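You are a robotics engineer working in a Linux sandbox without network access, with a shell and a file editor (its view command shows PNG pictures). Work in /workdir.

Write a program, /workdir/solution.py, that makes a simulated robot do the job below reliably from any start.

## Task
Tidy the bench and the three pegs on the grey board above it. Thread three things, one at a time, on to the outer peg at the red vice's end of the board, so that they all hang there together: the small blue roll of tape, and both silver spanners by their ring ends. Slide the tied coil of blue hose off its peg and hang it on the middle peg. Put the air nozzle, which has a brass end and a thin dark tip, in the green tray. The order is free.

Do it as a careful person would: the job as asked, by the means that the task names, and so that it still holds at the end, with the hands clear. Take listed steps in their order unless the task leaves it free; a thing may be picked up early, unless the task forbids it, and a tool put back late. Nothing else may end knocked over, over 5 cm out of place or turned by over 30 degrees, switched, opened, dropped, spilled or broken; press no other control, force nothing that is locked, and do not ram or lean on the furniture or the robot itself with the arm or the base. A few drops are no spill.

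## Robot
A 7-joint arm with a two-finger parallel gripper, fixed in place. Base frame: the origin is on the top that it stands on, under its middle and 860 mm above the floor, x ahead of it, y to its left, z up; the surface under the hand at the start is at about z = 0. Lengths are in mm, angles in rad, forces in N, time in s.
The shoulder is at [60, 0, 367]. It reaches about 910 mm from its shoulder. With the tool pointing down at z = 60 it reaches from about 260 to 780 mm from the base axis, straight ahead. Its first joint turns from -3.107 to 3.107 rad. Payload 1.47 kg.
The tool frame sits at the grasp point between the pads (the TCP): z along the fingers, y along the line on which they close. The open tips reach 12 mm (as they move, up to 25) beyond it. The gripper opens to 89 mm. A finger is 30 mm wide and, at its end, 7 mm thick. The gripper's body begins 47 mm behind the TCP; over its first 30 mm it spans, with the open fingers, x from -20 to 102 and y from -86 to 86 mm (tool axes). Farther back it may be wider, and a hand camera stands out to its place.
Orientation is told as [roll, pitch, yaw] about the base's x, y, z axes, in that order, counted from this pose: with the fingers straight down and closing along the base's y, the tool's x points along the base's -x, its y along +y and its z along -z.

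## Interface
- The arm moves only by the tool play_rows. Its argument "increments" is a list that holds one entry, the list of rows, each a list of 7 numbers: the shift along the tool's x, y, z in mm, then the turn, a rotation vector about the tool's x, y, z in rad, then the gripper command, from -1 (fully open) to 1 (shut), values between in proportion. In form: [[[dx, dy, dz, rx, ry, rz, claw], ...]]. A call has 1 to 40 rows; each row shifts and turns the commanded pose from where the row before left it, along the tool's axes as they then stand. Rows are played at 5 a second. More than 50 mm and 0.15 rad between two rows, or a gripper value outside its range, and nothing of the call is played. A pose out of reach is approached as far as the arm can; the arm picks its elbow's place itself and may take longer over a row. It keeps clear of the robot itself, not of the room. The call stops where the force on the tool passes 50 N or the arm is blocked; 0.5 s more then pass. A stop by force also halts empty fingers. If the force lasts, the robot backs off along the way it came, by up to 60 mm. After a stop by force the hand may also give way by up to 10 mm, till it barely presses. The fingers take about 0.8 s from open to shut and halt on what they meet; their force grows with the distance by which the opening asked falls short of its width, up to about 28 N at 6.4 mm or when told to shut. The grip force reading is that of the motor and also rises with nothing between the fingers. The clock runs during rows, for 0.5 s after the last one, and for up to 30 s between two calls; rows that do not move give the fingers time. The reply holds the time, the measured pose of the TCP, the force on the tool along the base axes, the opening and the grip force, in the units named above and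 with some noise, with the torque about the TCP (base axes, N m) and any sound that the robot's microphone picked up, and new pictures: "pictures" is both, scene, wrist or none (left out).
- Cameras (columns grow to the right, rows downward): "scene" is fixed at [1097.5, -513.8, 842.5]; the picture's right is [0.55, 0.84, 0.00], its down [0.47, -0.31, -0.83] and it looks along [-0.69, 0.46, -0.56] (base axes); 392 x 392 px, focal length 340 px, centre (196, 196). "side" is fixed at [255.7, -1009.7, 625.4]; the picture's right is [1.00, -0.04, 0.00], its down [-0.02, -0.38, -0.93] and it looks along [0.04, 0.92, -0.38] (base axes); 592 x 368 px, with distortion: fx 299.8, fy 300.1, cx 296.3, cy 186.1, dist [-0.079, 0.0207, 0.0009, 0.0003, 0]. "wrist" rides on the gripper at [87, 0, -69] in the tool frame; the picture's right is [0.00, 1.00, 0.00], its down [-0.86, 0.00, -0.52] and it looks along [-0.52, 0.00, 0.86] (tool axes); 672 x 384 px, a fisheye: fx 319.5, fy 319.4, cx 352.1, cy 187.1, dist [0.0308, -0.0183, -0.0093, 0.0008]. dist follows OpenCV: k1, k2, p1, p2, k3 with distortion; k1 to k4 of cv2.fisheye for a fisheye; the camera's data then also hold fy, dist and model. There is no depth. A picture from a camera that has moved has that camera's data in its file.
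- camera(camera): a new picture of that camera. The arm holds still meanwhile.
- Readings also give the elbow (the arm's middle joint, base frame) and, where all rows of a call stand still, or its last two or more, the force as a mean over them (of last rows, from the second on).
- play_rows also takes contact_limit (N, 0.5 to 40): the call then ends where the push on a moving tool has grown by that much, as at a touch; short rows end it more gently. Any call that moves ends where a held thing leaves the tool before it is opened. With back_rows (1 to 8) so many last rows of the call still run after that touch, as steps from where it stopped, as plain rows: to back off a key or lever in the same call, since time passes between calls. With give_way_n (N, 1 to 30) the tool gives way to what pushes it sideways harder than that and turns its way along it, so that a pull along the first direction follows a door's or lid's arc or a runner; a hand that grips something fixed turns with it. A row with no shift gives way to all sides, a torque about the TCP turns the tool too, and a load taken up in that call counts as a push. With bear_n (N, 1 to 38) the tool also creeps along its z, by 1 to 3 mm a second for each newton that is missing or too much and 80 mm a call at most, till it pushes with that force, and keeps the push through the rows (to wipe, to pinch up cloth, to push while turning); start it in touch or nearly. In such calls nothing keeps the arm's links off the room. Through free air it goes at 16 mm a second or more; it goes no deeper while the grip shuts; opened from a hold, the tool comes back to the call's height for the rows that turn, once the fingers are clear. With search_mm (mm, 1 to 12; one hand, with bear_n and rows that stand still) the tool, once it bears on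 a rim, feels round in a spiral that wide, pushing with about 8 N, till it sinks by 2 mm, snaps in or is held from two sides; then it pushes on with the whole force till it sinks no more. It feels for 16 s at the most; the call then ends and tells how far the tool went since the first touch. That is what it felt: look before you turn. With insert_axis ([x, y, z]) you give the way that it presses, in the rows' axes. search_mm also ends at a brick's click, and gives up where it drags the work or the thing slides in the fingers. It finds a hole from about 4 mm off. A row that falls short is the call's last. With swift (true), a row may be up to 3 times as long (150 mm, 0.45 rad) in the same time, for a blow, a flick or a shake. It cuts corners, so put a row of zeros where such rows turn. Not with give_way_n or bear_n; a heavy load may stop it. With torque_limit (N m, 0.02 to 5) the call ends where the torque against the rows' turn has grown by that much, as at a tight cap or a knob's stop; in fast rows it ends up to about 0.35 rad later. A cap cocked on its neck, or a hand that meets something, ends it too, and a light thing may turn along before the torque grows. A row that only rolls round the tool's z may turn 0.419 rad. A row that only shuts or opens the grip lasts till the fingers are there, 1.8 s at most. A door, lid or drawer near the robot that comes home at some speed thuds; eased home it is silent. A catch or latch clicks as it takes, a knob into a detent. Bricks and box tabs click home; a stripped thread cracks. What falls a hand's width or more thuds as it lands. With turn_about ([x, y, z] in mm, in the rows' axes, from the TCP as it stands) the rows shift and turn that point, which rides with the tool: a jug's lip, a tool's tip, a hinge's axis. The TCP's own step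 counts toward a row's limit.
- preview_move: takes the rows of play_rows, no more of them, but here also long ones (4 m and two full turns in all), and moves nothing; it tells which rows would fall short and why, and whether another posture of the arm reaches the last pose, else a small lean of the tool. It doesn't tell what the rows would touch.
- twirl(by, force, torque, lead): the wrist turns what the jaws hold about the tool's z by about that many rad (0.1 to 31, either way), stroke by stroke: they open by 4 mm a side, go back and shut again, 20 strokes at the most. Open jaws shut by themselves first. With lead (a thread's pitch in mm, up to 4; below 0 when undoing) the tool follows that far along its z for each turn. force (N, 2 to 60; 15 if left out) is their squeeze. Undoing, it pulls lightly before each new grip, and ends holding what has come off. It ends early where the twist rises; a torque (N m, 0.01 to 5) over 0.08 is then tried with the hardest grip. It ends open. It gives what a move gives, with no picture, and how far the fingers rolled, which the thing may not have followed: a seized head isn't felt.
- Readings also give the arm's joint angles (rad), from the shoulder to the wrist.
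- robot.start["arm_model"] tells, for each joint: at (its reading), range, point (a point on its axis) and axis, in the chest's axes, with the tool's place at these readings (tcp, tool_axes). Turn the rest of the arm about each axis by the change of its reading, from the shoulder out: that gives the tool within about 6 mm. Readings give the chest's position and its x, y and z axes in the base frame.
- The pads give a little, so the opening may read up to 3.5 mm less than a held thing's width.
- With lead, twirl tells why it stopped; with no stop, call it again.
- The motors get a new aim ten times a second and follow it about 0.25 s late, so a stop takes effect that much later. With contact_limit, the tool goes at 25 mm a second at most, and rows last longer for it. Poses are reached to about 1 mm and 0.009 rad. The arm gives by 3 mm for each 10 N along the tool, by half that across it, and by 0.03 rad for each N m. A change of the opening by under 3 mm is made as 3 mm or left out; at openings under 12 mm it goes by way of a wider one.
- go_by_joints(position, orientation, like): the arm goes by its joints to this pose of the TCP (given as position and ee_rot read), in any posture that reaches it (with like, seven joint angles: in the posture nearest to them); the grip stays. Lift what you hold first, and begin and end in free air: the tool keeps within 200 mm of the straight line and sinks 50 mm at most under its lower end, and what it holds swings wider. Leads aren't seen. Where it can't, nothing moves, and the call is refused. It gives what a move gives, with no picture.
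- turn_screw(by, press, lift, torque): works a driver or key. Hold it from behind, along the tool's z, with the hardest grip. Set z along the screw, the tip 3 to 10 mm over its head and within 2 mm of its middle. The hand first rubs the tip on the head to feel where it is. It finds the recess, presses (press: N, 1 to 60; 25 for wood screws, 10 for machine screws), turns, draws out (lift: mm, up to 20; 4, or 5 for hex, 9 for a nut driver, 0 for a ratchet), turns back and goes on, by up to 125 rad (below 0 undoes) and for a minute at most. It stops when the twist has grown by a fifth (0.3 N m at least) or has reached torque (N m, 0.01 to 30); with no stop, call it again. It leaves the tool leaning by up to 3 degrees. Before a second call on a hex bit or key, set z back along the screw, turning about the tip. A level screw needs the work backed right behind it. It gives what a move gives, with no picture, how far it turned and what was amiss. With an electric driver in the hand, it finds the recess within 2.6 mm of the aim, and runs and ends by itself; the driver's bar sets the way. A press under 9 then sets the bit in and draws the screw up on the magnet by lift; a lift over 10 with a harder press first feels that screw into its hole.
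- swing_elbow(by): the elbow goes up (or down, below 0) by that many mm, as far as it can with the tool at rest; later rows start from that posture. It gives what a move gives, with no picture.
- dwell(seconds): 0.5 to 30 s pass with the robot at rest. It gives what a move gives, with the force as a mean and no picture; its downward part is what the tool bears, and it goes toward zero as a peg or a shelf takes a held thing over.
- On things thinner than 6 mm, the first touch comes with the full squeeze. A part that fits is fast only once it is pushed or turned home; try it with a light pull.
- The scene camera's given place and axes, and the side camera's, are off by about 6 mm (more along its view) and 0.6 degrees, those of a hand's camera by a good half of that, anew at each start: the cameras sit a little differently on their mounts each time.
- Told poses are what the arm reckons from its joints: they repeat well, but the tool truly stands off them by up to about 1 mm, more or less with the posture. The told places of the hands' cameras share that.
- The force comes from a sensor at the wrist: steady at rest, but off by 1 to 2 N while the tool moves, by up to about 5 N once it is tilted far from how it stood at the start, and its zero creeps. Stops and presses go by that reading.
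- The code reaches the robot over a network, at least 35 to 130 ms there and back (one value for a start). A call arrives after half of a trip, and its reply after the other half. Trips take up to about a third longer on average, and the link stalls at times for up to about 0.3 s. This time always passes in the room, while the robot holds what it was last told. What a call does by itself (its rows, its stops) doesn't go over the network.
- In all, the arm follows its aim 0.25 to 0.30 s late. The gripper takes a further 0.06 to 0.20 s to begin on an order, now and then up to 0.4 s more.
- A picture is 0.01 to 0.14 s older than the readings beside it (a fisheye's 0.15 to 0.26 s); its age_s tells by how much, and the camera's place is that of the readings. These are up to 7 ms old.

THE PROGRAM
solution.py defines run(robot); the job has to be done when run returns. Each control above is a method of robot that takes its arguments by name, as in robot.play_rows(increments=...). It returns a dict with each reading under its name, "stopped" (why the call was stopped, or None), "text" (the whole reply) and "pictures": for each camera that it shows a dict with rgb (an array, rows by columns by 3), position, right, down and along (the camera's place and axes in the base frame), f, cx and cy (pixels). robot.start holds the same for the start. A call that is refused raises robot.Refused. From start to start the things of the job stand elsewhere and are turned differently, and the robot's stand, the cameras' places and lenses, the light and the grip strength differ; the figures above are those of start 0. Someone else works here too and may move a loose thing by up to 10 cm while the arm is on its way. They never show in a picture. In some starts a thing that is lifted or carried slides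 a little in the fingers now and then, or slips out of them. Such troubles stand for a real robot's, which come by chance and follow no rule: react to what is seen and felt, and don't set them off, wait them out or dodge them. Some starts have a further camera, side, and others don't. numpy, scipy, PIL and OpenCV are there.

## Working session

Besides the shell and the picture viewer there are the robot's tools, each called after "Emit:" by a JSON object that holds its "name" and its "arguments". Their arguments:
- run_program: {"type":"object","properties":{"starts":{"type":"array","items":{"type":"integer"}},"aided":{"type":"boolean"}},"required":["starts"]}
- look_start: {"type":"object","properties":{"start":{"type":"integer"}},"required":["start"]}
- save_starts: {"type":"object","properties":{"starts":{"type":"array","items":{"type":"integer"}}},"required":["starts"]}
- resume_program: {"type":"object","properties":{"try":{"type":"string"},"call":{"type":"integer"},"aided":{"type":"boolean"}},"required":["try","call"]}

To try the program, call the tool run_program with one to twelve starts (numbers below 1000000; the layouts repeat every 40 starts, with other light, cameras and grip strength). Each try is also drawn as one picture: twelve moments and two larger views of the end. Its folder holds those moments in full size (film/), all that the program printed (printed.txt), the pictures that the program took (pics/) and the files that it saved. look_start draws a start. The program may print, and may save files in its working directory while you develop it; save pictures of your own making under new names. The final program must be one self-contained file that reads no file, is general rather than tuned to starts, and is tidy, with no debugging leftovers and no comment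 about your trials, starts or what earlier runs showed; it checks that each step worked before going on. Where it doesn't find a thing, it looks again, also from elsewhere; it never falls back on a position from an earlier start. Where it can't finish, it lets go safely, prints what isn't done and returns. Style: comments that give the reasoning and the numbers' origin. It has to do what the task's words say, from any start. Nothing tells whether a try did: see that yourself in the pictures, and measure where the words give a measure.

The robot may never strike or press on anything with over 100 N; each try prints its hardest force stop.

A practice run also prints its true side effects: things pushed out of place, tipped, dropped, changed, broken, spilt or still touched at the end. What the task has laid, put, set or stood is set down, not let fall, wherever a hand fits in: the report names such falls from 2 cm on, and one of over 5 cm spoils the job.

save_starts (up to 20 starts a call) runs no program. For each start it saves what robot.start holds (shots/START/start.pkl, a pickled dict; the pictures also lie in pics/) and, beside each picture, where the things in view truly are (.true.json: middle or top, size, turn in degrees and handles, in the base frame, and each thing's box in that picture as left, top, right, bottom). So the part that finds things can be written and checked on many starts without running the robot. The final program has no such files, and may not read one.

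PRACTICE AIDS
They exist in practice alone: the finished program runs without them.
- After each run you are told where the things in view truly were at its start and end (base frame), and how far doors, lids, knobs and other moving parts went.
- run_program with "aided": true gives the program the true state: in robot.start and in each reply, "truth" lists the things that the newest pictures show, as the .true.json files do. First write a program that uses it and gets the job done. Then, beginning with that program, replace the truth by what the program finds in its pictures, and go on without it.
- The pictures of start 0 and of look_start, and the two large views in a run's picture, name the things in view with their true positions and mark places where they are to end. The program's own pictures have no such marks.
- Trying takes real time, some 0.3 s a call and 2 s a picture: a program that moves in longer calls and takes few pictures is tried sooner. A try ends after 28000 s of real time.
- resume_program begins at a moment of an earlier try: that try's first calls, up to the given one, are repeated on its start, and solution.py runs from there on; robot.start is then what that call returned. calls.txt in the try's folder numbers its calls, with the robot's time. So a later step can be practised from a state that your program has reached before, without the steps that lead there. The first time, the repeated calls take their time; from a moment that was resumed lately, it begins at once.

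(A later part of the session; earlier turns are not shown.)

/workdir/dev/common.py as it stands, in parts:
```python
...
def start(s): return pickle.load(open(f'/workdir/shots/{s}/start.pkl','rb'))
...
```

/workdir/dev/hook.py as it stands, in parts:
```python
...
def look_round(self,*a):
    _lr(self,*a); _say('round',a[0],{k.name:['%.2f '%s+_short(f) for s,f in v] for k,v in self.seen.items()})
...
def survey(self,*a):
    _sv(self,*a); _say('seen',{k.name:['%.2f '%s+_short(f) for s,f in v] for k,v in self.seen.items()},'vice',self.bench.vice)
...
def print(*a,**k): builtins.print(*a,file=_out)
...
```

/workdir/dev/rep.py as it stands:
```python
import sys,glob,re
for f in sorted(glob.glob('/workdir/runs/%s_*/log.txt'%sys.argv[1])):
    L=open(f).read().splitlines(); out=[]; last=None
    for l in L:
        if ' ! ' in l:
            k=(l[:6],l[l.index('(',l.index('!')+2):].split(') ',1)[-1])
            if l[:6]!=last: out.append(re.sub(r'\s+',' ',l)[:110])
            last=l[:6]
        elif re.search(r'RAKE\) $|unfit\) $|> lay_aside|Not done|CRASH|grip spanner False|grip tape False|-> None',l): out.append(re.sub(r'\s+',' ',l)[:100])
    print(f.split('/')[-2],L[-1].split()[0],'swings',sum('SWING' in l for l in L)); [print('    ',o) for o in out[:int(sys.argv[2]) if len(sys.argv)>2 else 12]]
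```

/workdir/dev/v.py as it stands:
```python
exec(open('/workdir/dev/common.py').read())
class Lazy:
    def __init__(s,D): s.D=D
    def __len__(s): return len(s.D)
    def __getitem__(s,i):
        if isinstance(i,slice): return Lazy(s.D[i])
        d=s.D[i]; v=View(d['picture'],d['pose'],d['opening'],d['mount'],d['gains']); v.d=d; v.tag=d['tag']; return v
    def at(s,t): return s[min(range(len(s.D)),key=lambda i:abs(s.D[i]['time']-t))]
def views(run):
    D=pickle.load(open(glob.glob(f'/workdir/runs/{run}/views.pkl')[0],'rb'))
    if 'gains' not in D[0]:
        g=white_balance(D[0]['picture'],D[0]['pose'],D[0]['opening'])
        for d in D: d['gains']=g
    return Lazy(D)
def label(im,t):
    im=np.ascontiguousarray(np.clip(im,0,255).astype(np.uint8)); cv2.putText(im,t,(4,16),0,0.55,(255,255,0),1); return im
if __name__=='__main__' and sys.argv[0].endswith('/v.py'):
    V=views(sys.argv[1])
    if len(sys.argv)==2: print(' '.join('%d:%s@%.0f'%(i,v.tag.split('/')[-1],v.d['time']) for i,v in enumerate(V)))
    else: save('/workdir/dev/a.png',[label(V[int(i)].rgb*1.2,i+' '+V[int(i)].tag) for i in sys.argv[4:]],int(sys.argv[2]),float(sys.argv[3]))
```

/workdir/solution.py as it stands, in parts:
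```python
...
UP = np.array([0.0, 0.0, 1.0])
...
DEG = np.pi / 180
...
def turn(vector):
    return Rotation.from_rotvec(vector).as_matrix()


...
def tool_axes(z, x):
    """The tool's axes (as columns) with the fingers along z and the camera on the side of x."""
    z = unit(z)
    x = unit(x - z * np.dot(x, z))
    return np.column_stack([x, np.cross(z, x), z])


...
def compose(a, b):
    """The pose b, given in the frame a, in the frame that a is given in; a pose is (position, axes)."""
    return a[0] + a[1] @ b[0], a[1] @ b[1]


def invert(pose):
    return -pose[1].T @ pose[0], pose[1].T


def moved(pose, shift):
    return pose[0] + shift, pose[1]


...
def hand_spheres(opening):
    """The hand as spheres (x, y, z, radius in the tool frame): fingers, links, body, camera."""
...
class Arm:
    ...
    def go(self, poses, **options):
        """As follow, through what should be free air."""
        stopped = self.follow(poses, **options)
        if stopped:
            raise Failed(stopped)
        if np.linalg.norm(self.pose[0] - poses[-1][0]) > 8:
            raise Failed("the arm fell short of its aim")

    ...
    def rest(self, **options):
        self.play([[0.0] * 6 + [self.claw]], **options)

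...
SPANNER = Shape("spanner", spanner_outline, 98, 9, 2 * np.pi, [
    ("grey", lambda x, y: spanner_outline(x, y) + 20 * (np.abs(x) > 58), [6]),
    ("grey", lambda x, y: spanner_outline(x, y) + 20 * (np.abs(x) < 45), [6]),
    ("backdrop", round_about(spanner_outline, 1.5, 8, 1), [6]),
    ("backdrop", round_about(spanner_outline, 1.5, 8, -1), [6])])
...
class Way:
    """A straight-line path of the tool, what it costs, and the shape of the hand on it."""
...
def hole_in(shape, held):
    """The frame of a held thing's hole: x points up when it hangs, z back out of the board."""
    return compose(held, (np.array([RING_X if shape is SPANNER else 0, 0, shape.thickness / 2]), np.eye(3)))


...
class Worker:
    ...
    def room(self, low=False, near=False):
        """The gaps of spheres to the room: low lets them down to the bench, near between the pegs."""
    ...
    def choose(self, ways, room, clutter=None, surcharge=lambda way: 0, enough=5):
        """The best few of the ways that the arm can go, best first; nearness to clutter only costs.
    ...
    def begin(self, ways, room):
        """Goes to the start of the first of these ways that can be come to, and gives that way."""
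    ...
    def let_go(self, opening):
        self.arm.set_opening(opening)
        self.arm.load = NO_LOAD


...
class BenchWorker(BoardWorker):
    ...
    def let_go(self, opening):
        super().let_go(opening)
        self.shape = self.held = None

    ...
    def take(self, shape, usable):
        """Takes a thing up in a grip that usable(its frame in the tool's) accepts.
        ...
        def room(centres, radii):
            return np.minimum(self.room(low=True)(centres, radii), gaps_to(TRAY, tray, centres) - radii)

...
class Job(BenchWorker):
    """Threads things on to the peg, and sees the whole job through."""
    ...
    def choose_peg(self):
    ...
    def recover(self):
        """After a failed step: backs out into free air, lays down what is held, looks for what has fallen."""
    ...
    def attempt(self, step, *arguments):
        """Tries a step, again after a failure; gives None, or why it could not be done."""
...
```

```bash
cd /workdir; cp -r src dev/src_024; python3 dev/rep.py 024 10; ls runs/024_start62 runs/024_start62/film | head -40; cat dev/common.py
```

```text
024_start46 1037.2 swings 3
      289.7 ! take(spanner ) Failed('stopped in row 8: the held thing left the tool; the commanded pose is now the 
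      349.1 ! take(spanner ) Failed('the fingers stand 0 mm apart, so they have not got the spanner')
      403.5 ! take(spanner ) Failed('stopped in row 8: the held thing left the tool; the commanded pose is now the 
      667.3 ! take(tape ) Failed('stopped in row 9: the held thing left the tool; the commanded pose is now the mea
      974.9 ! begin() Failed('the arm has no way there')
      976.9 ! begin() Failed('the arm has no way there')
      979.0 ! begin() Failed('the arm has no way there')
      980.9 ! begin() Failed('the arm has no way there')
      982.9 ! begin() Failed('the arm has no way there')
      984.8 ! begin() Failed('the arm has no way there')
024_start59 632.6 swings 2
024_start60 728.1 swings 5
      201.3 ! take(nozzle ) Failed('the nozzle has slipped out of the fingers')
      407.2 begin() = Way(5.4 cr0.0 end=[251.7 119.1 25.4] z=[-71. -41. -57.] x-150 n=4 RAKE) 
024_start62 1068.2 swings 4
      191.5 ! take(nozzle ) Failed('stopped in row 3: the held thing left the tool; the commanded pose is now the m
      544.7 ! begin() Failed('the held thing left the tool; the commanded pose is now the measured one')
      602.7 ! take(tape ) Failed('stopped in row 14: the held thing left the tool; the commanded pose is now the me
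      660.2 ! begin() Failed('the held thing left the tool; the commanded pose is now the measured one')
      691.7 begin() = Way(1.8 cr0.0 end=[459. 407.6 26.9] z=[-47. 17. -87.] x160 n=3 unfit) 
      723.6 ! take(tape ) Failed('stopped in row 15: the held thing left the tool; the commanded pose is now the me
      989.4 ! begin() Failed('the arm has no way there')
      991.3 ! begin() Failed('the arm has no way there')
      993.3 ! begin() Failed('the arm has no way there')
      995.3 ! begin() Failed('the arm has no way there')
024_start65 1408.4 swings 3
      283.0 ! take(spanner ) Failed('the fingers stand 0 mm apart, so they have not got the spanner')
      335.8 ! take(spanner ) Failed('stopped in row 3: the held thing left the tool; the commanded pose is now the 
      507.3 ! thread(39.50) Failed('stopped in row 6: the held thing left the tool; the commanded pose is now the m
      872.2 ! take(spanner ) Missing('no spanner is to be seen on the bench')
     1408.4 ! take(spanner ) Missing('no spanner is to be seen on the bench')
     Not done: both spanners on the peg (no spanner is to be seen on the bench)
024_start70 637.7 swings 4
      500.5 ! take(tape ) Failed('the fingers stand 0 mm apart, so they have not got the tape')
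024_start71 642.3 swings 1
024_start72 15850.2 swings 29
      146.5 ! move_coil() Failed('the coil did not come to rest on the middle peg')
      318.7 ! begin() Failed('the held thing left the tool; the commanded pose is now the measured one')
      361.1 ! take(nozzle ) Failed('stopped in row 4: the held thing left the tool; the commanded pose is now the m
      613.0 ! take(spanner ) Failed('stopped in row 4: the held thing left the tool; the commanded pose is now the 
      678.4 ! take(spanner ) Failed('stopped in row 7: the held thing left the tool; the commanded pose is now the 
      777.7 ! begin() Failed('the held thing left the tool; the commanded pose is now the measured one')
     1180.1 begin() = Way(8.4 cr0.0 end=[457.4 490. 29.1] z=[-37. 34. -87.] x-43 n=4 RAKE) 
     1180.9 spot spanner [427.5 602.6 0. ]/-108 -> None 
     1359.3 begin() = Way(8.4 cr0.0 end=[456.9 498.3 29.1] z=[-36. 35. -87.] x-44 n=4 RAKE) 
     1360.9 spot spanner [430.1 611.6 0. ]/-109 -> None 
024_start75 1109.9 swings 4
      42.3 ! find_board() Failed('the coil is not to be seen')
      592.4 ! begin() Failed('the held thing left the tool; the commanded pose is now the measured one')
     1019.1 ! begin() Failed('the arm has no way there')
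     1021.1 ! begin() Failed('the arm has no way there')
     1023.1 ! begin() Failed('the arm has no way there')
     1025.2 ! begin() Failed('the arm has no way there')
     1027.2 ! begin() Failed('the arm has no way there')
     1029.2 ! begin() Failed('the arm has no way there')
     1099.8 ! begin() Failed('the arm has no way there')
     1101.8 ! begin() Failed('the arm has no way there')
024_start76 639.5 swings 1
      479.3 ! take(tape ) Failed('the arm fell short of its aim')
024_start77 608.5 swings 3
      308.2 ! thread(52.50) Failed('the spanner has slipped out of the fingers')
024_start78 736.8 swings 1
      186.1 begin() = Way(6.8 cr1.0 end=[531.9 474.3 25.4] z=[-46. 68. -57.] x124 n=4 RAKE) 
      348.8 ! take(spanner ) Failed('the fingers stand 0 mm apart, so they have not got the spanner')
runs/024_start62:
calls.txt
film
film.png
log.txt
pics
printed.txt
solution.py
views.pkl

runs/024_start62/film:
00_0s.png
01_33s.png
02_71s.png
03_117s.png
04_164s.png
05_247s.png
06_387s.png
07_536s.png
08_704s.png
09_823s.png
10_962s.png
11_1068s.png
import glob,pickle,json,sys,os,time
for f in sorted(glob.glob('/workdir/src/*.py')): exec(compile(open(f).read(),f,'exec'))
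np.set_printoptions(suppress=True,precision=2,linewidth=170)
def pose_of(r): return np.array(r['position'],float),Rotation.from_euler('xyz',r['ee_rot']).as_matrix()@TOOL_AT_ZERO
def start(s): return pickle.load(open(f'/workdir/shots/{s}/start.pkl','rb'))
def truth(s):
    T={}
    for f in glob.glob(f'/workdir/shots/{s%40}/pics/*.true.json'):
        for t in json.load(open(f))['things']: T[(t['name'],tuple(t.get('centre',t.get('top'))))]=t
    out={}
    for k,t in sorted(T.items()): out.setdefault(k[0],[]).append(t)
    return out
def dataset():
    for f in sorted(glob.glob('/workdir/runs/00[56]*/data.pkl')):
        s=int(f.split('start')[1].split('/')[0]); tr,d=pickle.load(open(f,'rb'))
        cast=colour_cast(*d[0][1:4])
        yield s,[(tag,View(p,pose,op,np.zeros(6),cast)) for tag,p,pose,op,q in d]
def save(name,ims,cols,sc=1):
    ims=[np.clip(i,0,255).astype(np.uint8) for i in ims]; ims=[i if i.ndim==3 else np.dstack([i]*3) for i in ims]
    if sc!=1: ims=[cv2.resize(i,None,fx=sc,fy=sc,interpolation=cv2.INTER_AREA if sc<1 else cv2.INTER_CUBIC) for i in ims]
    h=max(i.shape[0] for i in ims); w=max(i.shape[1] for i in ims)
    ims=[cv2.copyMakeBorder(i,0,h-i.shape[0]+2,0,w-i.shape[1]+2,0) for i in ims]
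    while len(ims)%cols: ims.append(np.zeros_like(ims[0]))
    cv2.imwrite(name,np.vstack([np.hstack(ims[i:i+cols]) for i in range(0,len(ims),cols)])[:,:,::-1])
```

```bash
cd /workdir; grep -n -m1 -A60 "tape has slipped\|left the tool\|fell\|slipp" runs/024_start62/log.txt | cut -c1-220 | head -90
```

```text
19: 191.5    stop: stopped in row 3: the held thing left the tool; the commanded pose is  F [-0.6 -0.3  0.6] at [570.8 489.5  48.5]
20- 191.5   ! take(nozzle ) Failed('stopped in row 3: the held thing left the tool; the commanded pose is now the measured one')
21- 191.5  ! tidy_nozzle() Failed('stopped in row 3: the held thing left the tool; the commanded pose is now the measured one')
22- 191.5  > recover()
23- 217.5   round [570.4 489.5  48.1] {'spanner': ['0.93 [385.4 184.1   0. ]/-86', '0.89 [222.4 107.5   0. ]/-5'], 'tape': ['0.87 [323.1   9.8   0. ]/0'], 'nozzle': ['0.97 [555.6 491.7   0. ]/-17'], 'tray': ['0.86 [586.4
24- 217.5  > tidy_nozzle()
25- 217.5   > take(nozzle )
26- 234.5    begin() = Way(1.0 cr0.0 end=[555.6 491.7  26.2] z=[   0.    0. -100.] x163 n=3) 
27- 235.3    spot nozzle [555.6 491.7   0. ]/-17 -> [558.5 491.7   0. ]/-17 0.98
28- 247.6    spot nozzle [558.5 491.7   0. ]/-17 -> [560.1 490.6   0. ]/-19 0.99
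29- 253.2     stop: stopped in row 9: the force on the tool changed by as much as was aske F [-0.5 -0.8  0.6] at [560.8 490.7  24.6]
30- 253.2    settle([[560.1 490.6  26.2]/161] 1.40) = -0.23 
31- 260.7    grip nozzle True w 14.4 moved [-1.2 -0.2  0. ] [-0.   0.  -1.1]
32- 269.3   begin() = Way(0.0 cr0.0 end=[586.8 -19.5  29.2] z=[   0.   -0. -100.] x78 n=3) 
33- 270.0   spot tray [586.4 -20.6   0. ]/35 -> [586.5 -23.6   0. ]/36 0.80
34- 279.9   spot tray [586.5 -23.6   0. ]/36 -> [587.  -24.4   0. ]/36 0.81
35- 281.1   grip nozzle True w 14.1 moved [ 2.4  0.1 -0. ] [ 0.  -0.   0.2]
36- 286.3    stop: stopped in row 8: the force on the tool changed by as much as was aske F [-0.7 -0.3  0.5] at [587.9 -25.4  30.9]
37- 286.3   settle([[586.8 -25.6  29.2]/79]) = 1.67 
38- 299.4    round [587.  -24.4   0. ] {'spanner': ['0.93 [385.4 184.1   0. ]/-86', '0.89 [222.4 107.5   0. ]/-5'], 'tape': ['0.87 [323.1   9.8   0. ]/0'], 'nozzle': ['0.87 [587.  -19.6   0. ]/-101'], 'tray': ['0.84 [585
39- 299.4   nozzle_in_tray() = True cpu3
40- 299.4  > hang(spanner 1)
41- 299.4   > choose_peg()
42- 299.4   > take(spanner )
43- 311.3    begin() = Way(0.0 cr0.0 end=[386.7 164.2  26.3] z=[   0.    0. -100.] x-86 n=3) 
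44- 312.1    spot spanner [385.4 184.1   0. ]/-86 -> [387.3 184.2   0. ]/-86 0.96
45- 324.5    spot spanner [387.3 184.2   0. ]/-86 -> [387.5 183.5   0. ]/-87 0.93
46- 331.0     stop: stopped in row 8: the force on the tool changed by as much as was aske F [-0.4 -0.4  0. ] at [389.6 164.1  24.7]
47- 331.0    settle([[388.7 163.5  26.3]/-87] 1.53) = -0.03 
48- 338.5    fit_ring() = [0.70 [-18.3  -0.6  26.6]/0] 
49- 338.5    grip spanner True w 13.1 moved [ 1.7 -0.6  0.3] [ 0. -1.  0.]
50- 342.1   > thread(52.50)
51- 365.4    begin() = Way(0.0 cr0.0 end=[471.5 580.4 405. ] z=[  0. 100.  -2.] x90 n=6) 
52- 366.1    fit_ring() = [0.77 [-18.2   0.8  26.3]/0] 
53- 366.1    grip spanner True w 13.1 moved [ 0.1  1.4 -0.3] [0. 1. 0.]
54- 381.2    stop: stopped in row 7: the force on the tool changed by as much as was aske F [ 2.2 -0.8 -0.6] at [470.1 580.9 400.1]
55- 404.8   spanners_hanging() = 1 
56- 404.8   tape_hanging() = 0 
57- 404.8  > hang(spanner 2)
58- 404.8   > take(spanner )
59- 417.2    begin() = Way(0.6 cr0.0 end=[242.3 105.7  26.3] z=[   0.    0. -100.] x-5 n=5) 
60- 418.7    spot spanner [222.4 107.5   0. ]/-5 -> [223.2 107.8   0. ]/-5 0.85
61- 431.2    spot spanner [223.2 107.8   0. ]/-5 -> [221.6 107.5   0. ]/-5 0.88
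62- 439.8     stop: stopped in row 8: the force on the tool changed by as much as was aske F [-0.7 -0.4  0.9] at [242.  105.7  25. ]
63- 439.8    settle([[311.6 105.7  52.3]/-5 [241.6 105.7  52.3]/-5 [241.6 105.7  26.3]/-5] 1.53) = 0.27 
64- 449.4    fit_ring() = [0.67 [-17.9   0.2  26.6]/0] 
65- 449.4    grip spanner True w 13.1 moved [2.1 0.2 0.3] [ 0. -1.  0.]
66- 453.1   > thread(39.50)
67- 469.0    begin() = Way(0.0 cr0.0 end=[470.7 567.4 404.6] z=[  0. 100.  -2.] x90 n=6) 
68- 469.7    fit_ring() = [0.74 [-19.2   1.   26.3]/0] 
69- 469.7    grip spanner True w 13.1 moved [-1.3  0.8 -0.3] [0. 1. 0.]
70- 484.0    stop: stopped in row 8: the force on the tool changed by as much as was aske F [ 1.7 -0.6  0. ] at [469.9 567.6 401.2]
71- 499.9   spanners_hanging() = 2 
72- 499.9   tape_hanging() = 0 
73- 499.9  > hang(tape 1)
74- 499.9   > take(tape )
75- 510.3    begin() = Way(0.0 cr0.0 end=[323.1   9.8  22.2] z=[   0.    0. -100.] x20 n=3) 
76- 511.1    spot tape [323.1   9.8   0. ]/0 -> [323.2   6.2   0. ]/0 0.89
77- 522.0    spot tape [323.2   6.2   0. ]/0 -> [324.    5.9   0. ]/0 0.92
78- 527.8     stop: stopped in row 7: the force on the tool changed by as much as was aske F [-1.2  0.1  0.4] at [324.3   5.2  14.9]
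79- 527.8    settle([[324.    5.9  22.2]/20] 7.74) = 0.42 
```

```bash
cd /workdir; sed -n '80,125p' runs/024_start62/log.txt | cut -c1-200; python3 dev/v.py 024_start62 | tr ' ' '\n' | awk -F@ '$2>715 && $2<830' | tr '\n' ' '; echo; python3 dev/v.py 024_start46 | tr ' ' '\n' | awk -F@ '$2>640 && $2<760' | tr '\n' ' '
```

```text
 536.5    grip tape True w 61.9 moved [0.1 0.2 0. ] [0. 0. 0.]
 539.9   > thread(21.50)
 544.7     SWING from [1.67, 0.49, -1.7, 2.06, -2.09, -1.09, 1.77] to [0.28, 0.5, 0.19, 1.6, -1.41, -1.14, 1.0] got [1.52, 0.49, -1.5, 2.01, -2.02, -1.09, 1.69] [446.4 251.  333.8]
 544.7    ! begin() Failed('the held thing left the tool; the commanded pose is now the measured one')
 544.7   ! thread(21.50) Failed('the held thing left the tool; the commanded pose is now the measured one')
 544.7  ! hang(tape 1) Failed('the held thing left the tool; the commanded pose is now the measured one')
 544.7  > recover()
 550.9   round [446.4 251.  333.8] {'spanner': [], 'tape': ['0.90 [505.7 349.    0. ]/0'], 'nozzle': ['0.91 [589.  -25.1   0. ]/-100'], 'tray': ['0.84 [585.5 -22.8   0. ]/36']}
 550.9  > hang(tape 1)
 550.9   > take(tape )
 566.3     SWING from [0.91, 0.22, -0.21, 1.46, -1.59, 0.18, 0.24] to [0.45, -0.05, 0.36, 1.56, -1.13, 0.46, 0.11] got [0.71, -0.04, 0.11, 1.56, -1.15, 0.46, 0.13] [516.3 440.3 754.5]
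 573.1    begin() = Way(0.8 cr0.0 end=[505.4 349.1  25.4] z=[-24.   9. -97.] x160 n=3) 
 573.8    spot tape [505.7 349.    0. ]/0 -> [507.4 348.4   0. ]/0 0.89
 584.7    spot tape [507.4 348.4   0. ]/0 -> [506.9 348.6   0. ]/0 0.93
 590.6     stop: stopped in row 9: the force on the tool changed by as much as was aske F [-1.  -0.3  0.3] at [507.4 348.6  18.3]
 590.6    settle([[506.6 348.7  25.4]/160] 7.51) = 0.43 
 599.3    grip tape True w 60.8 moved [-0.4  0.6 -0.1] [-0. -0.  0.]
 602.7    stop: stopped in row 14: the held thing left the tool; the commanded pose is F [-0.7  0.2 -0.1] at [522.  344.1 300. ]
 602.7   ! take(tape ) Failed('stopped in row 14: the held thing left the tool; the commanded pose is now the measured one')
 602.7  ! hang(tape 1) Failed('stopped in row 14: the held thing left the tool; the commanded pose is now the measured one')
 602.7  > recover()
 614.3   round [521.9 344.  300.2] {'spanner': [], 'tape': ['0.90 [544.  408.7   0. ]/0'], 'nozzle': ['0.91 [589.  -25.1   0. ]/-100'], 'tray': ['0.84 [585.5 -22.8   0. ]/36']}
 614.3  > hang(tape 1)
 614.3   > take(tape )
 626.6    begin() = Way(0.0 cr0.0 end=[544.  408.7  22.2] z=[   0.    0. -100.] x140 n=3) 
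 627.4    spot tape [544.  408.7   0. ]/0 -> [545.4 408.3   0. ]/0 0.89
 638.3    spot tape [545.4 408.3   0. ]/0 -> [545.  408.6   0. ]/0 0.93
 644.0     stop: stopped in row 8: the force on the tool changed by as much as was aske F [-1.3 -0.2  0.5] at [544.3 409.4  14.2]
 644.0    settle([[545.  408.6  22.2]/140] 7.74) = -0.28 
 653.4    grip tape True w 61.9 moved [-0.7  1.  -0. ] [0. 0. 0.]
 656.8   > thread(21.50)
 660.2     SWING from [-0.05, 1.23, 1.6, 1.18, -1.13, 1.68, -1.27] to [-1.32, -0.12, 1.82, 1.99, 1.91, 1.17, -2.06] got [-0.28, 0.98, 1.64, 1.32, -0.57, 1.6, -1.41] [462.2 397.9 433.3]
 660.2    ! begin() Failed('the held thing left the tool; the commanded pose is now the measured one')
 660.2   ! thread(21.50) Failed('the held thing left the tool; the commanded pose is now the measured one')
 660.2  ! hang(tape 1) Failed('the held thing left the tool; the commanded pose is now the measured one')
 660.2  > recover()
 673.2   round [461.9 398.1 433.2] {'spanner': [], 'tape': ['0.89 [458.8 407.7   0. ]/0'], 'nozzle': ['0.91 [589.  -25.1   0. ]/-100'], 'tray': ['0.84 [585.5 -22.8   0. ]/36']}
 673.2  > hang(tape 1)
 673.2   > take(tape )
 691.7    begin() = Way(1.8 cr0.0 end=[459.  407.6  26.9] z=[-47.  17. -87.] x160 n=3 unfit) 
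 692.4    spot tape [458.8 407.7   0. ]/0 -> [460.3 407.1   0. ]/0 0.90
 704.4    spot tape [460.3 407.1   0. ]/0 -> [459.9 406.9   0. ]/0 0.93
 710.1     stop: stopped in row 8: the force on the tool changed by as much as was aske F [-0.7 -0.1  0.3] at [460.7 406.7  20.2]
 710.1    settle([[460.1 406.8  26.9]/160] 6.83) = 0.16 
 719.9    grip tape True w 61.9 moved [-0.2  0.9 -0.1] [-0. -0. -0.]
 723.6    stop: stopped in row 15: the held thing left the tool; the commanded pose is F [-0.5  0.  -0.5] at [491.2 302.6 286.4]
55:take@720 56:recover@737 57:recover@748 58:recover@756 59:take@770 60:take@783 61:take@792 62:survey@800 63:survey@806 64:survey@813 65:survey@822 
50:take@650 51:take@665 52:recover@678 53:recover@701 54:recover@718 55:take@734 56:take@743 
```

```bash
cd /workdir; python3 dev/v.py 024_start62 2 1 56 57 58 59; cp dev/a.png dev/b.png; python3 dev/v.py 024_start46 2 1 52 53 54 55
```

```text
(no output)
```

View /workdir/dev/b.png

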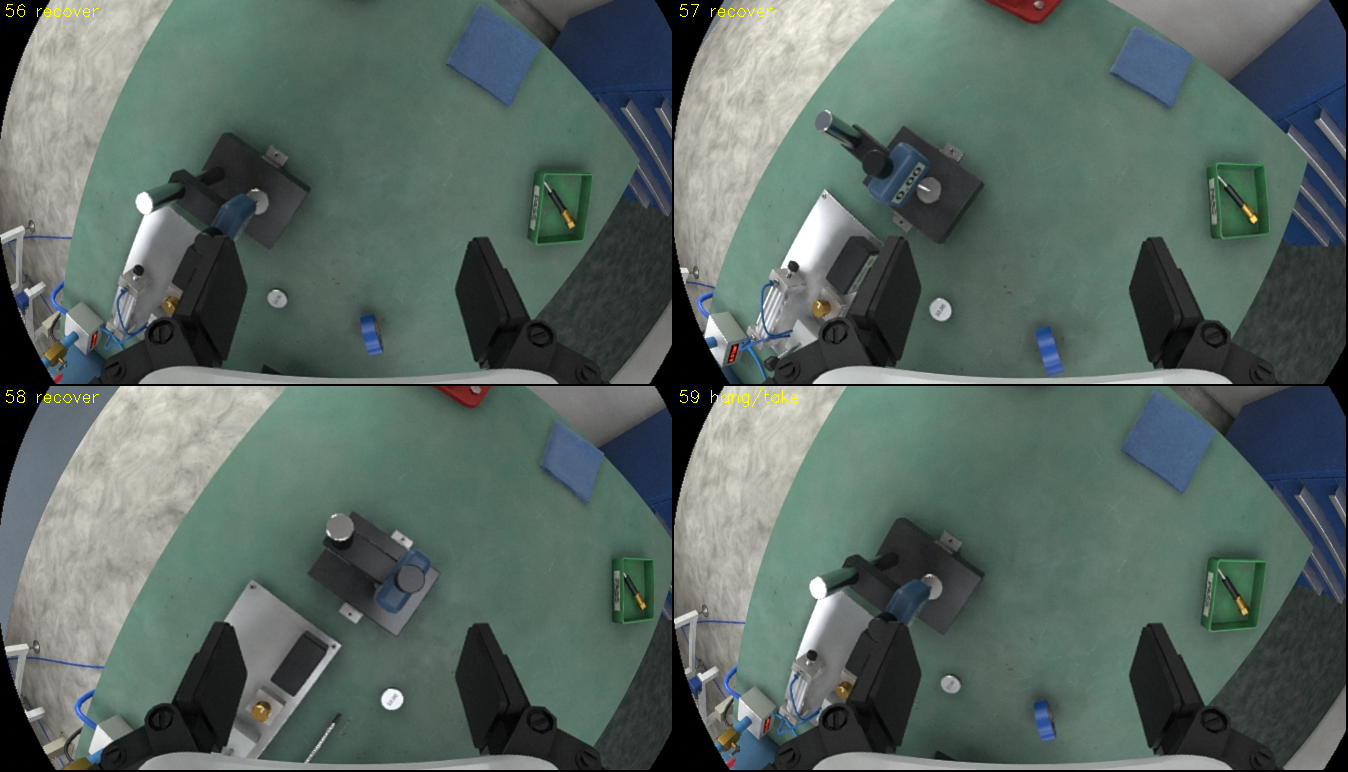

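View /workdir/dev/a.png

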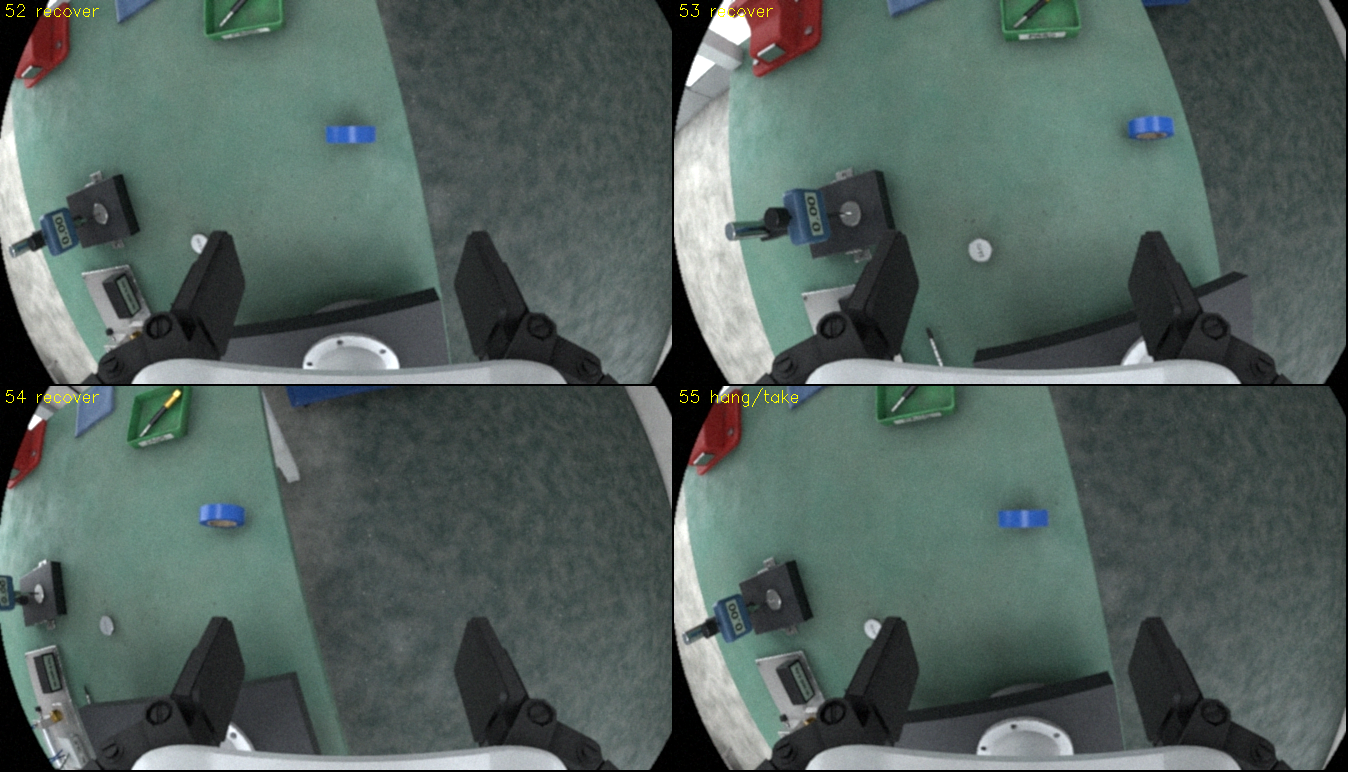

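```bash
cd /workdir; cat > dev/falls.py <<'E'
import glob,re,sys
for f in sorted(sum([glob.glob('/workdir/runs/%s_*/log.txt'%r) for r in sys.argv[1:]],[])):
    L=open(f).read().splitlines(); last=None
    for i,l in enumerate(L):
        if ' ! ' in l and ('left the tool' in l or 'slipped' in l) and l[:6]!=last:
            last=l[:6]
            names=[m for m in L[i:i+6] if m[:6]==l[:6] and ' ! ' in m]
            kind=re.search(r'spanner|tape|nozzle|coil',' '.join(names[::-1])); kind=kind.group(0) if kind else '?'
            where=names[0].split('!')[1].split('(')[0].strip()
            if where=='begin': where+='/'+names[1].split('!')[1].split('(')[0].strip()
            r=next((m for m in L[i:] if ' round ' in m),'')
            at=re.search(r'round (\[[^\]]*\])',r); got=re.search(r"'%s': \[(.*?)\](, '|})"%kind,r)
            print(f.split('/')[-2],l[:6],kind,where,re.sub(r'\s+',' ',at.group(1)) if at else '',re.sub(r'\s+',' ',got.group(1)) if got else '')
E
python3 dev/falls.py 013 014 015 022 024
```

```text
013_start11  379.1 spanner thread [ 485.2 -419.7 438.4] '0.59 [ 539.4 -573.8 0. ]/-86'
013_start17  491.2 spanner pick [ 185.9 -514.3 83.1] '0.92 [ 190.9 -499.5 0. ]/-76', '0.90 [ 51.8 -308.3 0. ]/-58'
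013_start17  542.8 spanner pick [ 195.3 -517.8 52.5] '0.92 [ 191.5 -499.7 0. ]/-76', '0.90 [ 51.8 -308.3 0. ]/-58'
013_start34  444.2 spanner pick [412.2 -96.9 81.9] '0.91 [ 421.9 -110.9 0. ]/142', '0.86 [171.8 78. 0. ]/-22'
013_start39  839.8 spanner thread [468.4 504.5 409. ] 
014_start56  231.6 nozzle tidy_nozzle [535.3 218. 345.9] '0.80 [605.2 231.1 0. ]/19'
014_start74  257.3 nozzle take [549. 88.5 258.6] '0.97 [528.6 99.2 0. ]/-122'
014_start74  727.5 tape begin/thread [ 353.1 -102.1 311.3] '0.88 [ 337.2 -110.1 0. ]/0'
015_start40  300.4 nozzle take [589.9 -58.5 316. ] '0.94 [561.7 -48. 0. ]/15'
015_start42  189.3 nozzle take [477.6 452.9 74.5] '0.95 [498.3 474.2 0. ]/-131'
015_start42  239.0 nozzle take [482.1 454.3 92.5] '0.96 [588.2 444.3 0. ]/-86'
015_start42  399.0 ? lay_aside [499.1 399.7 293.3] '0.92 [505.9 427.7 0. ]/-175', '0.87 [226.8 88.8 0. ]/-5'
015_start42  476.0 spanner take [494.6 422.3 55.1] '0.92 [507.6 425.7 0. ]/-175', '0.87 [226.8 88.8 0. ]/-5'
015_start63  382.5 spanner begin/thread [570.2 453.9 486.9] 
015_start64  369.1 nozzle take [ 678.9 -124. 106.3] '0.79 [ 729. -150.5 0. ]/-151'
015_start69  321.5 spanner take [534.9 159.9 317.9] '0.87 [529.5 177.4 0. ]/5', '0.79 [329.4 79. 0. ]/59'
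015_start69  476.3 spanner thread [568.9 507.3 420.2] 
015_start69  560.3 tape take [344.3 -62.6 301.2] '0.85 [302.2 -70.2 0. ]/0'
015_start73  530.2 tape take [375.6 -10.4 154. ] '0.88 [373. -14.5 0. ]/0'
022_start46  194.4 nozzle take [336.7 196.6 93.3] '0.96 [305.6 204.9 0. ]/-70'
022_start46  473.7 spanner take [306.4 67.8 72.8] '0.91 [288.1 73. 0. ]/0'
022_start46  539.5 spanner begin/thread [462.3 332.4 435. ] '0.82 [635.3 334.2 0. ]/16'
022_start46  586.1 spanner take [623.2 330.5 96.4] '0.92 [625.5 317. 0. ]/-6'
022_start46  643.5 spanner begin/thread [627.3 303.7 332.5] '0.90 [614.1 293.3 0. ]/-5'
022_start46  689.2 spanner take [634.4 290.5 283. ] 
022_start48  204.2 nozzle take [414. 454.3 83.4] '0.98 [505.6 447. 0. ]/72'
022_start48  261.1 nozzle take [505.9 444.7 55. ] '0.96 [486.9 450.9 0. ]/79'
022_start52  200.8 nozzle take [ 601.3 -134. 172.5] '0.87 [628. -86.1 0. ]/155'
022_start54  183.9 nozzle take [512.1 302.5 307.9] '0.97 [513.4 258.8 0. ]/-72'
022_start55  267.0 spanner take [431.1 176.2 96.1] '0.88 [424.2 166.6 0. ]/59', '0.83 [255.7 119.8 0. ]/165'
022_start55  338.6 spanner thread [519.2 474.6 447.4] '0.83 [255.7 119.8 0. ]/165'
022_start55  425.1 spanner take [256.4 118.8 215.5] '0.74 [273.9 113.6 0. ]/169'
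022_start55  502.0 spanner take [273.5 113.4 307.2] '0.76 [289.6 108.5 0. ]/175'
022_start59  206.8 nozzle take [629.8 83.9 95.8] '0.95 [656.5 23.2 0. ]/22'
022_start59  345.5 nozzle survey [638.3 3.9 387.1] 
022_start59  922.5 spanner thread [518.7 535.5 403.2] 
022_start74  492.6 spanner lay_aside [496.6 -80.8 172.6] '0.89 [508.7 -57.6 0. ]/-135'
022_start74  588.5 spanner thread [615.4 94.1 422.1] 
024_start46  289.7 spanner take [319.7 60.2 84.9] '0.91 [299.5 70.6 0. ]/-21', '0.91 [510.6 209.1 0. ]/62'
024_start46  403.5 spanner take [365.3 116.5 82.1] '0.91 [510.6 209.1 0. ]/62', '0.90 [352. 122.4 0. ]/1'
024_start46  667.3 tape take [359.9 -76. 213.4] 
024_start60  201.3 nozzle take [520.2 226.3 97.2] '0.97 [588.3 207.7 0. ]/-109'
024_start62  191.5 nozzle take [570.4 489.5 48.1] '0.97 [555.6 491.7 0. ]/-17'
024_start62  544.7 tape begin/thread [446.4 251. 333.8] '0.90 [505.7 349. 0. ]/0'
024_start62  602.7 tape take [521.9 344. 300.2] '0.90 [544. 408.7 0. ]/0'
024_start62  660.2 tape begin/thread [461.9 398.1 433.2] '0.89 [458.8 407.7 0. ]/0'
024_start62  723.6 tape take [491.2 302.6 286.4] 
024_start65  335.8 spanner take [339.9 234.5 48.8] '0.89 [209. 127.5 0. ]/37', '0.85 [340.4 231.2 0. ]/121'
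024_start65  507.3 spanner thread [520.4 474.5 447.5] 
024_start72  318.7 nozzle begin/tidy_nozzle [578.8 156.1 342.3] '0.98 [554.5 85.4 0. ]/59'
024_start72  361.1 nozzle take [553.2 84.1 51.1] '0.98 [556.3 86.8 0. ]/56'
024_start72  613.0 spanner take [203.5 136.8 152.6] '0.90 [200. 177.4 0. ]/-161'
024_start72  678.4 spanner take [211.8 173.2 54. ] '0.90 [217.9 177.8 0. ]/-158'
024_start72  777.7 spanner begin/thread [469.3 451.2 485.4] 
024_start75  592.4 tape begin/thread [752.7 -7.8 452.3] 
024_start77  308.2 spanner thread [469.3 517. 414.7] '0.89 [557.1 142.3 0. ]/83'
```

```bash
cd /workdir; cat dev/drop.py; for s in 2 6 14 22; do grep -h DROP runs/023_start$s/log.txt runs/023_start$s/printed.txt | sort -u | cut -c1-200; done; python3 -c "import mujoco" 2>&1 | tail -1; sed -n '/> thread/,/> recover/p' runs/024_start65/log.txt | tail -12 | cut -c1-200
```

```text
# ---- DROP PROBE
def _probe(robot):
    J=Job(robot); J.attempt(J.find_board); J.survey(lambda: len(J.seen[SPANNER])>1); J.choose_peg()
    bend,into=J.board.bends[J.peg],J.board.into; rnd=np.random.default_rng(int(abs(robot.start['position'][0])*10)); res=[]
    side=np.sign(np.cross(UP,into)@(J.board.bends[1]-bend)); k=[int(rnd.integers(3))]
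    def ways(shape,held,depth,enough=1):
        r=np.radians([side*(0,50,85)[k[0]%3],0])
        return J.choose([Way(0,threading(hole_in(shape,held),bend,into,45,r),hand_spheres(26),rolls=r,opening=30) for _ in range(3)],J.room(near=True),enough=enough)
    def once():
        J.take(SPANNER,lambda held: bool(ways(SPANNER,held,45)))
        way=J.begin(ways(SPANNER,J.held,45,3),J.room(near=True)); J.check_grip()
        u=rnd.uniform(0,1); a,b=way.path[:2]
        J.arm.go([(a[0]+u*(b[0]-a[0]),a[1]@turn(u*turn_between(a[1],b[1])))],step=10,contact_limit=4)
        at=compose(J.arm.pose,J.held)[0]; J.let_go(OPEN*0.4); J.arm.rest(); J.arm.rest(); J.arm.go([a]); J.way=None
        n=len(J.seen[SPANNER]); J.lost_at[SPANNER]=at; J.look_round(at,lambda: len(J.seen[SPANNER])>n)
        T=[t for t in robot.camera(camera='scene').get('truth',[]) if 'spanner' in t['name']]
        P=[np.array(t.get('centre',t.get('top'))) for t in T]
        res.append('roll %d u %.1f found %d truth(in,side,z) %s'%((0,50,85)[k[0]%3],u,len(J.seen[SPANNER])>n,[np.round([(p-bend)@into,(p-bend)@np.cross(into,UP),p[2]]).astype(int).tolist() for p in P]))
        if len(J.seen[SPANNER])>n: J.seen[SPANNER].sort(key=lambda s:np.linalg.norm(s[1][0]-at))
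        k[0]+=1
    for _ in range(8):
        if not J.seen[SPANNER]: break
        r=J.attempt(once)
        if r: res.append(r); break
    builtins.print('\n'.join(res))
_run=_probe
1034.8   > take(spanner )
1063.9    round [520.4 474.5 447.5] {'spanner': [], 'tape': [], 'nozzle': ['0.91 [749.3  23.    0. ]/158'], 'tray': ['0.84 [748.9  26.5   0. ]/115']}
1063.9    > survey( 0)
1150.7     SWING from [0.67, -1.26, 0.12, 1.65, -0.66, -0.2, 1.06] to [-0.12, -1.23, 1.23, 1.41, -1.49, -1.58, 2.37] got [0.3, -0.85, 1.3, 1.48, -1.74, -0.83, 2.01] [-422.   421.6  544.6]
1241.0    seen {'spanner': [], 'tape': [], 'nozzle': ['0.91 [749.3  23.    0. ]/158'], 'tray': ['0.84 [748.9  26.5   0. ]/115']} vice (np.float64(30656.0), array([780.5, 453.1,   3. ]))
1241.0    > survey( 0.38)
1408.4    seen {'spanner': [], 'tape': [], 'nozzle': ['0.91 [749.3  23.    0. ]/158'], 'tray': ['0.84 [748.9  26.5   0. ]/115']} vice (np.float64(30656.0), array([780.5, 453.1,   3. ]))
1408.4   ! take(spanner ) Missing('no spanner is to be seen on the bench')
1408.4  ! hang(spanner 2) Missing('no spanner is to be seen on the bench')
1408.4  > hang(tape 1)
Not done: both spanners on the peg (no spanner is to be seen on the bench)
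1408.4  END views 122 cpu 337
```

```bash
cd /workdir; cat > dev/drop.py <<'E'

# ---- DROP PROBE
def _probe(robot):
    J=Job(robot); J.attempt(J.find_board); J.survey(lambda: len(J.seen[SPANNER])>1); J.choose_peg()
    bend,into=J.board.bends[J.peg],J.board.into; res=[]; k=[int(abs(robot.start['position'][0])*10)%3]
    P=(-15,0,25)
    def ways(held):
        out=[]
        for back in (190,150,110):
            axes=turn(np.cross(UP,into)*P[k[0]%3]*DEG)@tool_axes(-into,UP)
            pose=compose((bend-back*into+20*UP-70*J.board.across,axes),invert(hole_in(SPANNER,held)))
            out.append(Way(-back/50,[moved(pose,20*UP),pose],hand_spheres(26),opening=30))
        return J.choose(out,J.room(near=True),enough=1)
    def spanners():
        T=robot.camera(camera='scene').get('truth',[])+J.arm.reading.get('truth',[])
        return [np.array(t.get('centre',t.get('top'))) for t in T if 'spanner' in t['name']]
    def once():
        J.take(SPANNER,lambda held: bool(ways(held)))
        way=J.begin(ways(J.held),J.room(near=True)); J.arm.go(way.path[1:])
        at=compose(J.arm.pose,hole_in(SPANNER,J.held))[0]; others=[f[0] for _,f in J.seen[SPANNER]]
        J.let_go(20); J.arm.rest(); J.arm.rest(); J.way=None
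        n=len(J.seen[SPANNER]); J.lost_at[SPANNER]=at; J.look_round(at,lambda: len(J.seen[SPANNER])>n)
        Q=[p for p in spanners() if all(np.linalg.norm((p-o)[:2])>15 for o in others)][:1]
        res.append('pitch %d back %d found %d landed(in,side,z) %s'%(P[k[0]%3],(bend-at)@into,len(J.seen[SPANNER])>n,[np.round([(p-at)@into,(p-at)@np.cross(into,UP),p[2]]).astype(int).tolist() for p in Q]))
        if len(J.seen[SPANNER])>n: J.seen[SPANNER].sort(key=lambda s:np.linalg.norm(s[1][0]-at))
        k[0]+=1
    for _ in range(9):
        if not J.seen[SPANNER]: break
        try: once()
        except Failed as e:
            res.append(str(e)[:40])
            try: J.recover()
            except Failed: break
    builtins.print('\n'.join(res))
_run=_probe
E
cat src/*.py dev/hook.py dev/drop.py > solution.py; python3 -m py_compile solution.py
```

```text
(no output)
```

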